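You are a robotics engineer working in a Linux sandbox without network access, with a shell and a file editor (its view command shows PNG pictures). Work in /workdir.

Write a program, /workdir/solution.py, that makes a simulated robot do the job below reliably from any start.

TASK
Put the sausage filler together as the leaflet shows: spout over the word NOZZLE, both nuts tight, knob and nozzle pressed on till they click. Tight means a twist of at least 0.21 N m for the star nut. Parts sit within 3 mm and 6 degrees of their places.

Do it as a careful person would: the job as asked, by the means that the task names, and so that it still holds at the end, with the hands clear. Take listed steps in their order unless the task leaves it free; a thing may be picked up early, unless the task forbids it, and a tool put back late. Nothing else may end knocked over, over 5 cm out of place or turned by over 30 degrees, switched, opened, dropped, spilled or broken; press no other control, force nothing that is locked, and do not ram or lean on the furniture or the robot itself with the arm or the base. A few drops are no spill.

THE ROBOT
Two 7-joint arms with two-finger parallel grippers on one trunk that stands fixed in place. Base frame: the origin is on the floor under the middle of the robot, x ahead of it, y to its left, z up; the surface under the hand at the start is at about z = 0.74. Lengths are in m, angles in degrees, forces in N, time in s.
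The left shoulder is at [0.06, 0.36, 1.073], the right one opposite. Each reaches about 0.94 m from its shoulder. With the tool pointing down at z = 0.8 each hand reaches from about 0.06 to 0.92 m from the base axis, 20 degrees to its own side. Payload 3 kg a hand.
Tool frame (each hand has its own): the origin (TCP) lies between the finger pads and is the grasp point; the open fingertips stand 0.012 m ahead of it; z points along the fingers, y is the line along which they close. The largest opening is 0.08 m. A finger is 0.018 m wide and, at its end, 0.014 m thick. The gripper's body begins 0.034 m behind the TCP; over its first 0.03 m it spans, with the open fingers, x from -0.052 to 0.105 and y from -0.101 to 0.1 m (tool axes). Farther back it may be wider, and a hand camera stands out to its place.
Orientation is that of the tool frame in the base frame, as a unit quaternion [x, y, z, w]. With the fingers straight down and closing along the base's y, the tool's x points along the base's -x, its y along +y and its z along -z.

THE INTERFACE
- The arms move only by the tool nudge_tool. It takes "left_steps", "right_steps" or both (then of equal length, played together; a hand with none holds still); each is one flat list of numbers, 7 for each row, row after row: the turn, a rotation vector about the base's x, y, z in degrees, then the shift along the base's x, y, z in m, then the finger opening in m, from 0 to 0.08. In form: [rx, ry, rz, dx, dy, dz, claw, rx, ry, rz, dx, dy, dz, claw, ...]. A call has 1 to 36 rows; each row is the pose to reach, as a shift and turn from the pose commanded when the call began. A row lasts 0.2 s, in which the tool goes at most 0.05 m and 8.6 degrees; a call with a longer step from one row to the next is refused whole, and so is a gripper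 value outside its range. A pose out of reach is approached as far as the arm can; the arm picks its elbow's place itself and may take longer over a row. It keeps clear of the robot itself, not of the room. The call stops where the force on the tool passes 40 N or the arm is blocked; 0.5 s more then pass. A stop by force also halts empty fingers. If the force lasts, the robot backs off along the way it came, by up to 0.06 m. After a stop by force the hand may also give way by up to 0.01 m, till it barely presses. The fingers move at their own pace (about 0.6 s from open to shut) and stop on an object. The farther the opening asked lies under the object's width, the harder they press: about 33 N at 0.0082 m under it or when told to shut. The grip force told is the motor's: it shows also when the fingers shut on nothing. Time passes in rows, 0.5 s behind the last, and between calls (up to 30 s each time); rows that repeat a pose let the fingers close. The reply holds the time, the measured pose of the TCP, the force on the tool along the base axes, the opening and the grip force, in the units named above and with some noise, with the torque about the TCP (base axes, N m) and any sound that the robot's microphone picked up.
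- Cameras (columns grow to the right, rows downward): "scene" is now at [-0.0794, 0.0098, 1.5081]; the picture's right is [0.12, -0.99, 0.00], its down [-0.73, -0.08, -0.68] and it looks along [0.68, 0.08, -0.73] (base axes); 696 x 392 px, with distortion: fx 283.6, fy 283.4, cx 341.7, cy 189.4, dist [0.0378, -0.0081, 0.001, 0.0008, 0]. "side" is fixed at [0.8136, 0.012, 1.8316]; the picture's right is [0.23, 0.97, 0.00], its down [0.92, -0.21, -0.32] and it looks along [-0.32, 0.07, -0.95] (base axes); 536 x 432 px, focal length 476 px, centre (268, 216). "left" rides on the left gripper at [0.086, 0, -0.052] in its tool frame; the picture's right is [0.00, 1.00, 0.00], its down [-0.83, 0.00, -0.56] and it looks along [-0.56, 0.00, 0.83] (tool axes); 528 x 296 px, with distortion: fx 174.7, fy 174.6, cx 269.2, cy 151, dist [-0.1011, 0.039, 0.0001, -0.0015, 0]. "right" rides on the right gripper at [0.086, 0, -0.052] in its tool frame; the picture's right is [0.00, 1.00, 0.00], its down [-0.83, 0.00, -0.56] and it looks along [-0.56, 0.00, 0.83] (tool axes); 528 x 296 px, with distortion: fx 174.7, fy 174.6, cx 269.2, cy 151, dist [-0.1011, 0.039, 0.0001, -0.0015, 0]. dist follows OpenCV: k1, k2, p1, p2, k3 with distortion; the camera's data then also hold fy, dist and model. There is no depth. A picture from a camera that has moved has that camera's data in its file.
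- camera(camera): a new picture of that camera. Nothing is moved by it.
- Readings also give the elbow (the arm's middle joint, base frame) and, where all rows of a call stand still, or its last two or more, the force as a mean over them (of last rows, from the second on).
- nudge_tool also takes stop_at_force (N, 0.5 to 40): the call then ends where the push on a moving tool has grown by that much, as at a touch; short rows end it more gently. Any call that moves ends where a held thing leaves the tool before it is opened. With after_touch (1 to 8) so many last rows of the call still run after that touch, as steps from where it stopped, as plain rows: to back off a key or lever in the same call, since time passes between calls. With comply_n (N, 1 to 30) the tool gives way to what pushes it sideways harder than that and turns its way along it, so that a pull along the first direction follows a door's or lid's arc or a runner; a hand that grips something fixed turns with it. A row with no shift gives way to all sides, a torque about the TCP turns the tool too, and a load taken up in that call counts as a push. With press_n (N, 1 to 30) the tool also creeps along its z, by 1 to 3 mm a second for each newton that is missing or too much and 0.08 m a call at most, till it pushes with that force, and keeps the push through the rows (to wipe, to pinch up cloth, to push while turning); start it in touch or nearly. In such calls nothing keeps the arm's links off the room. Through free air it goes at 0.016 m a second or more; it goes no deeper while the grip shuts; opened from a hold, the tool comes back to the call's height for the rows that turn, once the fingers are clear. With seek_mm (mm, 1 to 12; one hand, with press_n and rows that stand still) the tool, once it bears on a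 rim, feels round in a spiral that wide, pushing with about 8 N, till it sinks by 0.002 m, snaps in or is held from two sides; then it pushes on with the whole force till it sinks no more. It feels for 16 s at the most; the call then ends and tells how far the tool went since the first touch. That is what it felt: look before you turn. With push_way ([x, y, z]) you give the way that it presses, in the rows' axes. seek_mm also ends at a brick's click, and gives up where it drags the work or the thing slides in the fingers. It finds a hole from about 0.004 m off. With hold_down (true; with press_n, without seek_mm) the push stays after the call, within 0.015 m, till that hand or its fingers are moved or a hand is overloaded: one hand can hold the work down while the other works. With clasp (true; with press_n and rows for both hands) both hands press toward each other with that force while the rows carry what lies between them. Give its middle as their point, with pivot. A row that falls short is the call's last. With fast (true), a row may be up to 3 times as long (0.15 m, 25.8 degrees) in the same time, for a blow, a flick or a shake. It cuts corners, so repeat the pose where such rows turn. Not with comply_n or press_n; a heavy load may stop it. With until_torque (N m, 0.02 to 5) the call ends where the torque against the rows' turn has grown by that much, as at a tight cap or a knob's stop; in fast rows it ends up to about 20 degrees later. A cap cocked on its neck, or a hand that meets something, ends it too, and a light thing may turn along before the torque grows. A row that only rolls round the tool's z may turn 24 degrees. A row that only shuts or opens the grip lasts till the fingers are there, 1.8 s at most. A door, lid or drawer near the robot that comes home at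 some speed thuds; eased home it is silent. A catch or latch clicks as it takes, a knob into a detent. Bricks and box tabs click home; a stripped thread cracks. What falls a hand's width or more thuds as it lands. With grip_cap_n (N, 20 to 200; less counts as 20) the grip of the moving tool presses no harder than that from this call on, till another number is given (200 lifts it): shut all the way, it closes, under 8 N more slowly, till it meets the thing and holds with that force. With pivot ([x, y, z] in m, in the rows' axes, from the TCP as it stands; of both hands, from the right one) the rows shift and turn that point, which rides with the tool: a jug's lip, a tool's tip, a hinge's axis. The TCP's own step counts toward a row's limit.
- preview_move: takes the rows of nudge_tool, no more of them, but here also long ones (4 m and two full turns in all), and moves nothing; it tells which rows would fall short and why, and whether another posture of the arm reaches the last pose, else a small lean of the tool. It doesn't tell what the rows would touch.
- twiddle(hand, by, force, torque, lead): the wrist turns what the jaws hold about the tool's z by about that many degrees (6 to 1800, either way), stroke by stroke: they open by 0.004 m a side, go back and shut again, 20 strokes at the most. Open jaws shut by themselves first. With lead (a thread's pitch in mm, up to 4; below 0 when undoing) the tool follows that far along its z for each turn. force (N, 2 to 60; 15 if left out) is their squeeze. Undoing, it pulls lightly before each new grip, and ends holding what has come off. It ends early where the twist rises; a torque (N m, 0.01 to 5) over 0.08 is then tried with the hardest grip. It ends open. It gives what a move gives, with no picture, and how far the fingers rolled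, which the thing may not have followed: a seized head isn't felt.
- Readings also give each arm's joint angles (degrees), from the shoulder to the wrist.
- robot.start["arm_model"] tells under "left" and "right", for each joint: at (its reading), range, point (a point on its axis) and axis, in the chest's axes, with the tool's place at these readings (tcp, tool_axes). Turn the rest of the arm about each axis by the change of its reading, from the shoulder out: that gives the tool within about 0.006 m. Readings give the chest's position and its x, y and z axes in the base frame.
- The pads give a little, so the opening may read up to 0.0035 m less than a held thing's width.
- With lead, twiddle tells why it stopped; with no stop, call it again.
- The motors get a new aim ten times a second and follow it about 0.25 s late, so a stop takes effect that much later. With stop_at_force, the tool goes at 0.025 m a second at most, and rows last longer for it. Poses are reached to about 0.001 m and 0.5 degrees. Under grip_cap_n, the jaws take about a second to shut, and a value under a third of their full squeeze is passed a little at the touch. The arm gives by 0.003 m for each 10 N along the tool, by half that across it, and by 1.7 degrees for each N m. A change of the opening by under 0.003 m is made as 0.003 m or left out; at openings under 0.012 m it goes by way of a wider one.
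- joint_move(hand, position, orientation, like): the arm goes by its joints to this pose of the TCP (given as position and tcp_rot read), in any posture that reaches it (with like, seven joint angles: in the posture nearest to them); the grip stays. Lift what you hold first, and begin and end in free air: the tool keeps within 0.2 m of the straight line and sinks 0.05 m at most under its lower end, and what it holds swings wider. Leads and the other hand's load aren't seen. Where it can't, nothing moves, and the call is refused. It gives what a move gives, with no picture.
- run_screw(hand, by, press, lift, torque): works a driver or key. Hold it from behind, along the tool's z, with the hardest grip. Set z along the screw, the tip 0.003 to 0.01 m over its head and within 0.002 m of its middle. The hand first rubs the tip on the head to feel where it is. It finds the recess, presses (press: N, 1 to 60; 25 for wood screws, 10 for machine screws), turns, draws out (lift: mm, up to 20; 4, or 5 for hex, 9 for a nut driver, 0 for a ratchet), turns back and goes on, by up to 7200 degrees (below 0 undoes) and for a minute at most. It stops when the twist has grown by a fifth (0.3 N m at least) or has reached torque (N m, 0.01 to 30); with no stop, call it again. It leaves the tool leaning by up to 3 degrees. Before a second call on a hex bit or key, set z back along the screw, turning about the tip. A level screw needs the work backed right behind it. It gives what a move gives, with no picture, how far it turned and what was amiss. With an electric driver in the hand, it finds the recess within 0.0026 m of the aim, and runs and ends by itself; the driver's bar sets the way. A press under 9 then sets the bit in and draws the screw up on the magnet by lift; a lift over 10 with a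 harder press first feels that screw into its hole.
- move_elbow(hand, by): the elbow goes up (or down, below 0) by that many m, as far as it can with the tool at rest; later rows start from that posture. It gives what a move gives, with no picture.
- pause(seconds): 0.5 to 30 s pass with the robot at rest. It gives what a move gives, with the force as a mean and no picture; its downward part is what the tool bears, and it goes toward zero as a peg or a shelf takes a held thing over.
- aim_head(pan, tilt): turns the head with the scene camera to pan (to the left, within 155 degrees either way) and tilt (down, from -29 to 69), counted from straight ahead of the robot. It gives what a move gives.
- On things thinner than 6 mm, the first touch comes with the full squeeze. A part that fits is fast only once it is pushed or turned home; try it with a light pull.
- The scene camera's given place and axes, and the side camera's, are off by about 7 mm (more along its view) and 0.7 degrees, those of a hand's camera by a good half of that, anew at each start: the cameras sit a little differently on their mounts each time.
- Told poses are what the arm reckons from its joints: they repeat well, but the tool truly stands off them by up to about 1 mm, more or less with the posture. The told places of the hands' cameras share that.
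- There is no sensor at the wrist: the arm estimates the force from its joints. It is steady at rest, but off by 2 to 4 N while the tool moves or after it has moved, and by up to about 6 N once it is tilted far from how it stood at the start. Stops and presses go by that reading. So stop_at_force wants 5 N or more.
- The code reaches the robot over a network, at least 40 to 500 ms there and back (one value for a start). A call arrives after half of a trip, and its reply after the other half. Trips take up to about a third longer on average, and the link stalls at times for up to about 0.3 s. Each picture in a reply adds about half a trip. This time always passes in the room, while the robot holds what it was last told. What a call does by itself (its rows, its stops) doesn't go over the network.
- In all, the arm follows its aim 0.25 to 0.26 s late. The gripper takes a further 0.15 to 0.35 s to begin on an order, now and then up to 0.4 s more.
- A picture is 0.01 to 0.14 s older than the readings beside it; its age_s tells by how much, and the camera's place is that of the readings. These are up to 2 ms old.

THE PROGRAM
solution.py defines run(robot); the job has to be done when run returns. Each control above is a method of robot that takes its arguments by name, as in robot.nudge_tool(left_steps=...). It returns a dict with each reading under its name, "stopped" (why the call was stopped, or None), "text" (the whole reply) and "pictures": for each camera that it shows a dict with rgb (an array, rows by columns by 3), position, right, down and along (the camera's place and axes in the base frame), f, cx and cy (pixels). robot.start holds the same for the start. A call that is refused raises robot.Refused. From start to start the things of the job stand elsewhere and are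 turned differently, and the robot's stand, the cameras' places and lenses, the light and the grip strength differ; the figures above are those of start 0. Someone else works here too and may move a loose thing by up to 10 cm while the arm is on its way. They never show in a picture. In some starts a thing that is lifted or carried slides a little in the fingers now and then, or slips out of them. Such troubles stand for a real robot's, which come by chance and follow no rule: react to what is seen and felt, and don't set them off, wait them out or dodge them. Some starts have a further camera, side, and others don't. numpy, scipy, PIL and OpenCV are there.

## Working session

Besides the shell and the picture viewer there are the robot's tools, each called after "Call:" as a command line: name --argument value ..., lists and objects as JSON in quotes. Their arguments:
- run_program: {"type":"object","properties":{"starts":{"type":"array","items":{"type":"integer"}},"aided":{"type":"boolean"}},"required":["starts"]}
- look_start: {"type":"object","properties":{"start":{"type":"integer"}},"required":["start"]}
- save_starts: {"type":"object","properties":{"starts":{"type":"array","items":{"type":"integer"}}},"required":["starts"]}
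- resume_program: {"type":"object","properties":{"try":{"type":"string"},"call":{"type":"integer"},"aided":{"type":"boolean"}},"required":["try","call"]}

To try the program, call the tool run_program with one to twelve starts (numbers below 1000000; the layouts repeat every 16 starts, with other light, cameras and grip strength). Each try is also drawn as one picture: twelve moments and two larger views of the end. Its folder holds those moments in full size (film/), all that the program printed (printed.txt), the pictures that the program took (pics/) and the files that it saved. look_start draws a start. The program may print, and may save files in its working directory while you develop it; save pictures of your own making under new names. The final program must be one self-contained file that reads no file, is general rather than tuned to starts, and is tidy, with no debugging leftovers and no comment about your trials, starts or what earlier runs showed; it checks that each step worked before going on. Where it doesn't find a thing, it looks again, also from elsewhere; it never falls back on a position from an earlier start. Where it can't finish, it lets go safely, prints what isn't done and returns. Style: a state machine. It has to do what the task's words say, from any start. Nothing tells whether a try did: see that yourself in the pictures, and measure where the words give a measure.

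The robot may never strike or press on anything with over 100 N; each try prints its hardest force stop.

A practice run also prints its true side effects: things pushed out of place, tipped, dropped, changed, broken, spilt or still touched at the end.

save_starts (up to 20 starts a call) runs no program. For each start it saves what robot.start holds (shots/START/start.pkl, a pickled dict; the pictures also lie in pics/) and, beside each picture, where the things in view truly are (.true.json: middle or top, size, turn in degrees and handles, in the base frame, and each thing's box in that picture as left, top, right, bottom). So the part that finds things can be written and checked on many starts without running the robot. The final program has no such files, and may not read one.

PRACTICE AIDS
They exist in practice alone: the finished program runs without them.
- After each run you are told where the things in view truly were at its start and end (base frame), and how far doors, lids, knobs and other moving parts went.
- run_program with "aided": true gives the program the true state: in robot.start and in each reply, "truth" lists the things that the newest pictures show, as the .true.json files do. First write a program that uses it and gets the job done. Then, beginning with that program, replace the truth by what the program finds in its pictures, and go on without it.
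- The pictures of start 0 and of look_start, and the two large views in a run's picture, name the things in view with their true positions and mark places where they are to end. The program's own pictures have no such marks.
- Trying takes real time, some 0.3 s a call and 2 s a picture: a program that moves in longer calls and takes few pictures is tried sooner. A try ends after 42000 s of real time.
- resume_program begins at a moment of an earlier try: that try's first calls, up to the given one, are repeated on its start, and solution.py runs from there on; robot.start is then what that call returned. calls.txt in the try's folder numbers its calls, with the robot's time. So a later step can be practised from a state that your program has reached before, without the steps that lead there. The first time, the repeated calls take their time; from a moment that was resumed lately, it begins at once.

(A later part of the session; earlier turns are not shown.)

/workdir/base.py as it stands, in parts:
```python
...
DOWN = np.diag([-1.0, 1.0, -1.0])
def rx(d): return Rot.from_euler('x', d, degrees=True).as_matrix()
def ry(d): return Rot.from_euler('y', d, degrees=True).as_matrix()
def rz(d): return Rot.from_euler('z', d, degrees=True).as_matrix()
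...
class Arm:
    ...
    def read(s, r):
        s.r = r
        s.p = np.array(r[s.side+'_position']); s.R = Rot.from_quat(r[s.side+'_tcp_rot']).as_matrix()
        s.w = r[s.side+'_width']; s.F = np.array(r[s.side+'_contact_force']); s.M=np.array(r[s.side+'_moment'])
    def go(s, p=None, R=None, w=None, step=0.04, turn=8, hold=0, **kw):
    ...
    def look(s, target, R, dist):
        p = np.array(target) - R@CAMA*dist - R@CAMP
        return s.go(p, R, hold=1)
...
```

View /workdir/tmp/a.png

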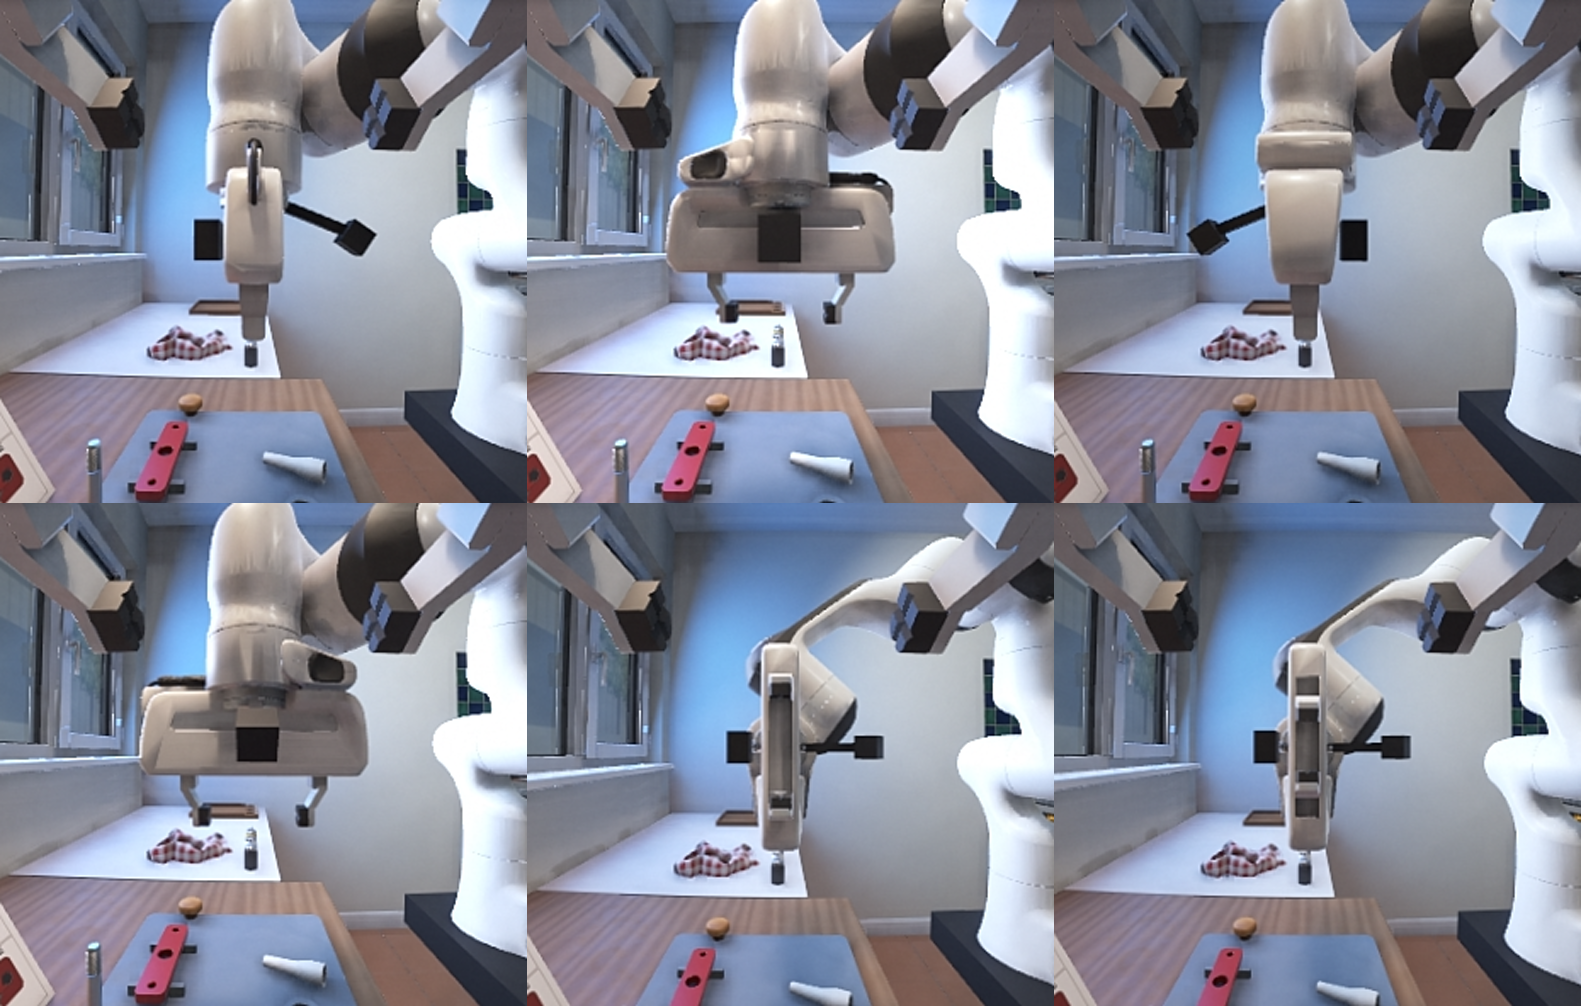

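```bash
cd /workdir; cat > cal0.py <<'E'
import pickle,cv2,numpy as np,time,sys
from scipy.optimize import least_squares
from scipy.spatial.transform import Rotation as Rot
np.set_printoptions(precision=4, suppress=True, linewidth=160)
def K(p): return np.array([[p['f'],0,p['cx']],[0,p.get('fy',p['f']),p['cy']],[0,0,1.]])
def undist(p,uv):
    return cv2.undistortPointsIter(np.asarray(uv,float).reshape(-1,1,2),K(p),np.array(p.get('dist',np.zeros(5)),float),None,None,(3,50,1e-9)).reshape(-1,2)
def pose(p,x):
    R=np.array([p['right'],p['down'],p['along']]).T
    u,s,vt=np.linalg.svd(R); R=u@vt
    return np.array(p['position'])+R@x[:3], R@Rot.from_rotvec(x[3:6]).as_matrix()
def calibrate(pics,verbose=True):
    sift=cv2.SIFT_create(contrastThreshold=0.02,enable_precise_upscale=True)
    F=[]
    for p in pics:
        g=cv2.cvtColor(p['rgb'],cv2.COLOR_RGB2GRAY)
        k,d=sift.detectAndCompute(g,None)
        F.append((undist(p,[q.pt for q in k]),d))
    M=[]
    bf=cv2.BFMatcher()
    for i in range(len(pics)):
        for j in range(i):
            m=[a for a,b in bf.knnMatch(F[i][1],F[j][1],k=2) if a.distance<0.8*b.distance]
            if not m: continue
            a=F[i][0][[q.queryIdx for q in m]]; b=F[j][0][[q.trainIdx for q in m]]
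            M.append((i,j,np.c_[a,np.ones(len(a))],np.c_[b,np.ones(len(b))]))
    def res(x,M):
        P=[pose(p,x) for p in pics]; out=[]
        for i,j,a,b in M:
            (ci,Ri),(cj,Rj)=P[i],P[j]
            t=cj-ci; A=a@Ri.T; B=b@Rj.T
            e=np.sum(np.cross(A,B)*t,1)
            ga=np.cross(B,t)@Ri; gb=np.cross(t,A)@Rj
            out.append(175*e/np.sqrt((ga[:,:2]**2).sum(1)+(gb[:,:2]**2).sum(1)))
        return out
    x=np.zeros(6)
    for th in (8,3,1.2):
        r=res(x,M); M2=[(i,j,a[abs(e)<th],b[abs(e)<th]) for (i,j,a,b),e in zip(M,r)]
        s=least_squares(lambda x:np.concatenate(res(x,M2)),x,loss='cauchy',f_scale=th/4,x_scale=[.001]*3+[.003]*3); x=s.x
    if verbose:
        cov=np.linalg.inv(s.jac.T@s.jac)*np.mean(s.fun**2)
        print('n',len(s.fun),'rms',np.sqrt(np.mean(s.fun**2)).round(3),'mm',x[:3]*1e3,'deg',np.degrees(x[3:]),'sd',np.sqrt(np.diag(cov))*[1e3,1e3,1e3,57,57,57])
    return x
if __name__=='__main__':
    LOG=pickle.load(open('runs/003_start0/log.pkl','rb'))
    for side in('left','right'):
        pics=[l[2] for l in LOG if l[0]=='cal' and l[1]==side]
        t=time.time(); x=calibrate(pics); print(time.time()-t)
        for k in range(7): calibrate(pics[:k]+pics[k+1:])
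    ims=[l[2]['rgb'][::-1,::-1,::-1] for l in LOG if l[0]=='cal'][:6]
    cv2.imwrite('tmp/a.png',np.vstack([np.hstack(ims[:3]),np.hstack(ims[3:6])]))
E
python3 cal0.py
```

```text
n 1007 rms 0.355 mm [ 0.1367 -2.7449  4.2381] deg [-0.175   0.045  -0.3549] sd [0.2534 0.2166 0.9614 0.028  0.0411 0.0877]
0.7078509330749512
n 694 rms 0.343 mm [-0.1818 -2.944   6.0049] deg [-0.2015  0.1005 -0.4751] sd [0.1347 0.2386 1.0736 0.0299 0.0277 0.0993]
n 752 rms 0.368 mm [ 0.266  -2.6219  4.4474] deg [-0.1816  0.0188 -0.3266] sd [0.4225 0.2564 1.4825 0.032  0.0702 0.1422]
n 670 rms 0.344 mm [-0.0931 -2.7243  2.8648] deg [-0.1491  0.0773 -0.4704] sd [0.2639 0.2472 1.2301 0.0332 0.0426 0.0896]
n 724 rms 0.339 mm [ 0.0108 -2.6583  4.2176] deg [-0.1522  0.0634 -0.2827] sd [0.133  0.2436 1.0192 0.0338 0.0269 0.0981]
n 665 rms 0.351 mm [ 0.534  -2.8221  2.7389] deg [-0.1755 -0.0147 -0.2965] sd [0.3411 0.3084 1.4218 0.0334 0.0547 0.1098]
n 787 rms 0.357 mm [-0.0525 -2.7928  4.3316] deg [-0.1712  0.0716 -0.3734] sd [0.1789 0.2458 1.0313 0.0294 0.0326 0.1045]
n 742 rms 0.362 mm [-0.0652 -2.9034  4.0553] deg [-0.1892  0.0886 -0.353 ] sd [0.1346 0.3116 1.1187 0.0457 0.0273 0.0985]
n 1307 rms 0.333 mm [ 0.811  -2.6167 10.0894] deg [ 0.1848  0.1399 -0.0216] sd [0.2224 0.1749 0.898  0.0227 0.038  0.0911]
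0.48070859909057617
n 907 rms 0.327 mm [ 0.9542 -2.5976 10.9707] deg [ 0.1836  0.1139 -0.0029] sd [0.2588 0.2105 1.0469 0.0265 0.0461 0.1156]
n 965 rms 0.334 mm [ 0.6503 -2.583   9.8084] deg [ 0.1823  0.1705 -0.0877] sd [0.3099 0.1986 1.2046 0.0253 0.0521 0.1094]
n 836 rms 0.344 mm [ 0.9531 -2.7617  9.2158] deg [0.187  0.1176 0.0446] sd [0.2605 0.2162 1.2707 0.0303 0.0446 0.1148]
n 956 rms 0.323 mm [ 1.03   -2.6839 10.0236] deg [ 0.174   0.1081 -0.0036] sd [0.3019 0.2003 0.9206 0.025  0.047  0.0974]
n 854 rms 0.328 mm [ 0.7968 -2.785   8.8943] deg [0.1833 0.1397 0.0167] sd [0.296  0.251  1.3202 0.0263 0.0501 0.1133]
n 1037 rms 0.332 mm [ 0.8822 -2.5831 10.2504] deg [ 0.1905  0.1278 -0.0216] sd [0.2516 0.1907 0.9932 0.0237 0.0438 0.111 ]
n 984 rms 0.324 mm [ 0.673  -2.5099 10.0496] deg [0.1853 0.1622 0.0135] sd [0.132  0.241  0.9362 0.0361 0.027  0.0916]
```

View /workdir/tmp/a.png

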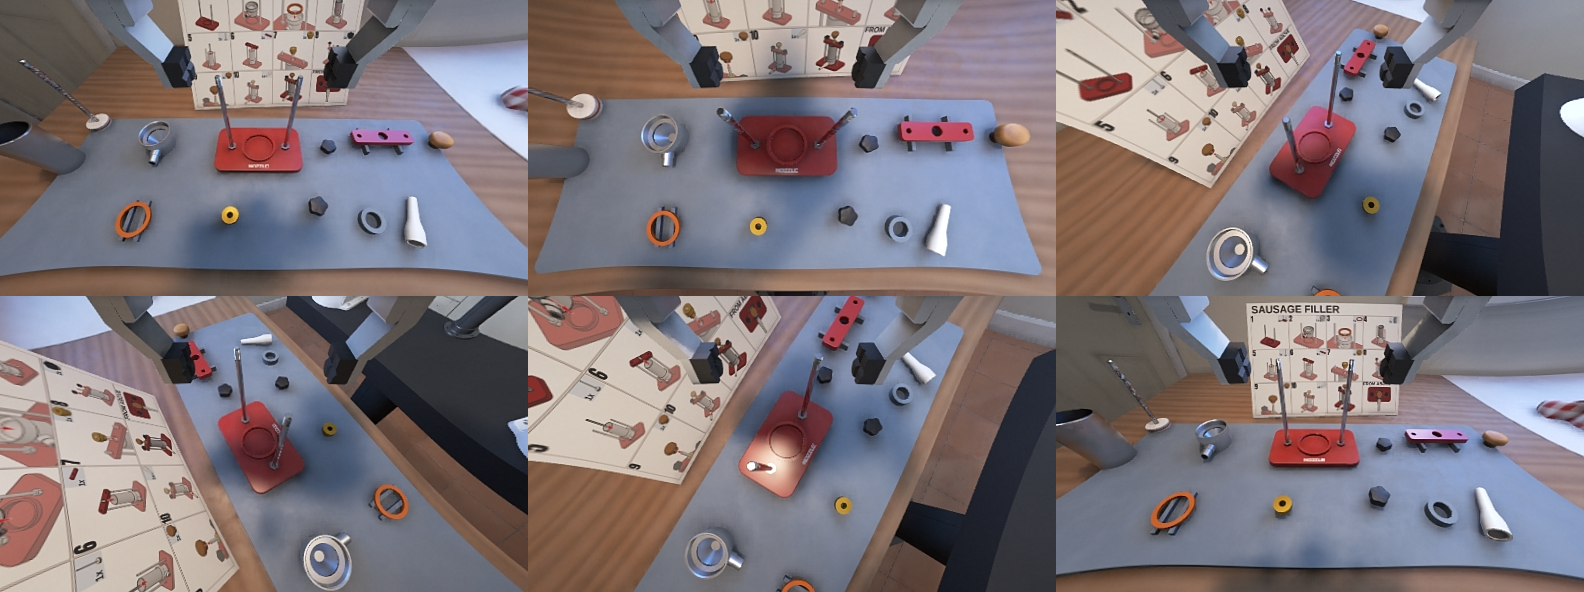

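```bash
cd /workdir; python3 - <<'E'
import pickle,cv2,numpy as np
LOG=pickle.load(open('runs/003_start0/log.pkl','rb'))
g=[l for l in LOG if l[0]=='fing']+[l for l in LOG if l[0]=='cal' and l[1]=='right'][3:4]+[l for l in LOG if l[0]=='cal' and l[1]=='left'][3:4]
def f(im):
    im=im[::-1,::-1,::-1][0:110, 120:400]
    im=(255*(im/255.)**0.6).astype(np.uint8)
    return cv2.resize(im,None,fx=3,fy=3,interpolation=cv2.INTER_CUBIC)
ims=[f(l[2]['rgb']) for l in g]
cv2.imwrite('tmp/a.png',np.vstack([np.hstack(ims[:2]),np.hstack(ims[2:4])]))
E
```

```text
(no output)
```

View /workdir/tmp/a.png

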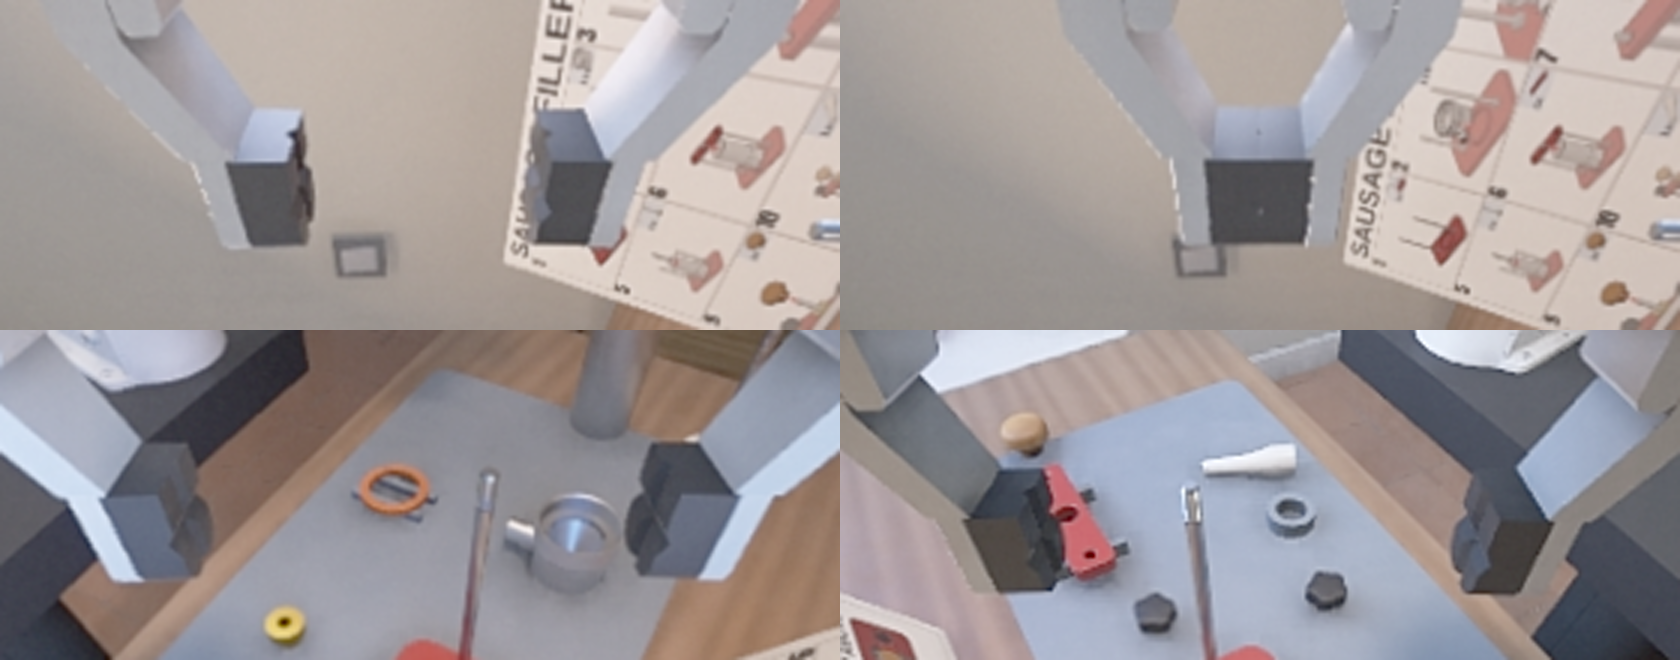

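```bash
cd /workdir; cat base.py > solution.py; cat >> solution.py <<'E'
LOG=[]
def run(robot):
    L, R = Arm(robot,'left'), Arm(robot,'right')
    def snap(A,tag):
        r=A.snap(); B=L if A is R else R
        LOG.append((tag,A.side,r['pictures'][A.side],{k:v for k,v in A.r.items() if k not in('text','pictures')},r.get('truth')))
    def grab(A,p,Rr,w0=0.08):
        A.go([p[0],p[1],1.05],Rr,w0); A.go([p[0],p[1],p[2]+0.03]); A.go(p,step=0.015); A.go(w=0.0,hold=3)
        print('grip',A.w,A.r[A.side+'_finger_force'],A.F)
        A.go([p[0],p[1],1.05]); r=robot.pause(seconds=1); A.read(r); print('lift',A.w,A.F)
    def back(A,p,Rr):
        A.go([p[0],p[1],1.05],Rr); A.go([p[0],p[1],p[2]+0.02]); A.go(np.array(p)+[0,0,0.0005],step=0.008); A.go(w=0.08,hold=2); A.go([p[0],p[1],1.05])
    def show(A,B,tag,off,d,sg):
        # A holds, B looks level
        c=np.array([0.42,-sg*0.06,1.08])
        Rl=rz(-90*sg)@ry(-56)@DOWN
        A.go(c+[0,0,off],rz(90*sg)@DOWN@rz(0)); 
        B.look(c+[0,0,-0.025],Rl,d); snap(B,tag+' side'); snap(A,tag+' own')
        B.look(c+[0,0,-0.025],Rl,d+0.12)
        Rr=rx(80*sg)@rz(90*sg)@DOWN
        A.go(c-Rr[:,2]*off,Rr); B.look(c+[0,0,-0.025],Rl,d+0.02); snap(B,tag+' under')
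        B.look(c+[0,0,-0.025],Rl,d+0.15); A.go(c+[0,0,off],rz(90*sg)@DOWN)
    Rl=lambda sg: rz(-90*sg)@ry(-56)@DOWN
    L.go([0.42,0.3,1.15],Rl(1))
    for tag,p,Rr,off,d in [('knob',[0.614,-0.391,0.778],DOWN,0.005,0.15),('nut',[0.471,-0.075,0.774],rz(-2+90)@DOWN,0.005,0.15),('bar',[0.62,-0.25,0.778],rz(90)@DOWN,0.0,0.19)]:
        grab(R,p,Rr); show(R,L,tag,off,d,1); back(R,p,Rr)
    R.go([0.45,-0.3,1.1]); R.look([0.445,-0.245,0.76],ry(30)@DOWN,0.13); snap(R,'nozzle'); R.go(R.cp+[0,0,0.1]); R.look([0.445,-0.245,0.76],rz(63)@DOWN,0.13); snap(R,'nozzle'); R.go(R.cp+[0,0,0.2])
    R.go([0.42,-0.35,1.15],Rl(-1))
    L.go([0.45,0.25,1.1],DOWN)
    for tag,p,Rr,off,d in [('bush',[0.455,0.078,0.775],DOWN,0.005,0.15),('head',[0.599,0.25,0.797],DOWN,0.02,0.16),('barrel',[0.562,0.452,0.85],DOWN,0.045,0.18),('plunger',[0.673,0.441,0.915],DOWN,0.13,0.17)]:
        grab(L,p,Rr); show(L,R,tag,off,d,-1); back(L,p,Rr)
    L.go([0.45,0.25,1.05]); L.look([0.445,0.25,0.76],ry(25)@DOWN,0.12); snap(L,'ring'); L.go(L.cp+[0,0,0.2])
    L.look([0.599,0.25,0.79],ry(30)@DOWN,0.15); snap(L,'head'); L.go(L.cp+[0,0,0.15])
    L.go([0.48,0.03,1.05],DOWN); L.go([0.48,0.03,0.85]); snap(L,'stand'); L.go([0.50,0.03,0.93],ry(-20)@DOWN); snap(L,'stand')
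    pickle.dump(LOG,open('log.pkl','wb'))
E
```

```text
(no output)
```

Call:
run_program --starts '[0]' --aided true

```text
start 0: the program ran to its end; ended at 316 s after 169 calls; force stops 0; side effects: none; picture: runs/004_start0/film.png
truly, at the start (base frame, m): outlet head middle [0.599, 0.25, 0.775], turned -90.0 degrees; sealing ring middle [0.445, 0.25, 0.762], turned -90.0 degrees; filler barrel middle [0.562, 0.452, 0.804], turned 8.0 degrees; plunger middle [0.673, 0.441, 0.835], turned -85.0 degrees; cross bar middle [0.62, -0.25, 0.772], turned -90.0 degrees; guide bush middle [0.455, 0.078, 0.762], turned 57.0 degrees; star nut middle [0.598, -0.121, 0.763], turned -30.0 degrees; star nut middle [0.471, -0.075, 0.763], turned -2.0 degrees; plunger knob middle [0.614, -0.391, 0.767], turned 55.0 degrees; filling nozzle middle [0.445, -0.245, 0.763], turned -27.0 degrees; filler stand middle [0.595, 0.03, 0.846], turned -90.0 degrees; grey chopping board middle [0.535, 0.03, 0.753], turned -90.0 degrees; leaflet middle [0.839, -0.001, 0.873], turned -87.0 degrees
truly, at the end (base frame, m): outlet head middle [0.598, 0.25, 0.775], turned -90.0 degrees; sealing ring middle [0.445, 0.25, 0.762], turned -90.0 degrees; filler barrel middle [0.561, 0.452, 0.804], turned 8.0 degrees; plunger middle [0.618, 0.441, 0.835], turned -80.0 degrees; cross bar middle [0.62, -0.25, 0.772], turned -90.0 degrees; guide bush middle [0.455, 0.078, 0.762], turned 57.0 degrees; star nut middle [0.598, -0.121, 0.763], turned -30.0 degrees; star nut middle [0.471, -0.075, 0.763], turned -1.0 degrees; plunger knob middle [0.614, -0.391, 0.767], turned 55.0 degrees; filling nozzle middle [0.447, -0.243, 0.762], turned 43.0 degrees; grey chopping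 board middle [0.535, 0.03, 0.753], turned -90.0 degrees; filler stand middle [0.595, 0.03, 0.846], turned -90.0 degrees; leaflet middle [0.839, -0.001, 0.873], turned -87.0 degrees; birch plywood board middle [0.592, 0.03, 0.518], turned -90.0 degrees
grip 0.0422 33.0 [ 0.7 -0.1  0.8]
lift 0.0422 [ 0.5 -1.2  0.1]
grip 0.031 33.2 [-0.2 -0.5  1.7]
lift 0.0314 [-0.1 -0.2 -1.7]
grip 0.036 33.1 [-1.1 -2.4  2.6]
lift 0.036 [-0.8  0.  -4.5]
grip 0.0271 32.9 [ 1.2 -0.4 -0.8]
lift 0.0271 [ 0.9 -1.  -1.3]
grip 0.068 33.0 [ 0.3 -0.3 -0.5]
lift 0.068 [ 0.  -0.3 -3.9]
grip 0.0591 32.8 [ 0.9 -0.7  0. ]
lift 0.0591 [ 0.7 -0.3 -4.3]
grip 0.0092 33.0 [ 1.1 -1.1 -0.6]
lift 0.0092 [ 0.1 -1.5 -1.9]
```

```bash
cd /workdir; python3 - <<'E'
import pickle,cv2,numpy as np
LOG=pickle.load(open('runs/004_start0/log.pkl','rb'))
for i,l in enumerate(LOG): print(i,l[0],l[1],end='; ')
def f(l,w=90,h=75,s=2.6):
    im=l[2]['rgb'][::-1,::-1,::-1][145-h:145+h, 259-w:259+w]
    im=(255*(im/255.)**0.7).astype(np.uint8)
    return cv2.resize(im,None,fx=s,fy=s,interpolation=cv2.INTER_CUBIC)
a=[f(l) for l in LOG if l[0].endswith('side')]; b=[f(l) for l in LOG if l[0].endswith('under')]
z=np.zeros_like(a[0])
cv2.imwrite('tmp/a.png',np.vstack([np.hstack(a[:4]),np.hstack(b[:4]),np.hstack(a[4:]+[z]),np.hstack(b[4:]+[z])]))
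E
```

```text
0 knob side left; 1 knob own right; 2 knob under left; 3 nut side left; 4 nut own right; 5 nut under left; 6 bar side left; 7 bar own right; 8 bar under left; 9 nozzle right; 10 nozzle right; 11 bush side right; 12 bush own left; 13 bush under right; 14 head side right; 15 head own left; 16 head under right; 17 barrel side right; 18 barrel own left; 19 barrel under right; 20 plunger side right; 21 plunger own left; 22 plunger under right; 23 ring left; 24 head left; 25 stand left; 26 stand left; 
```

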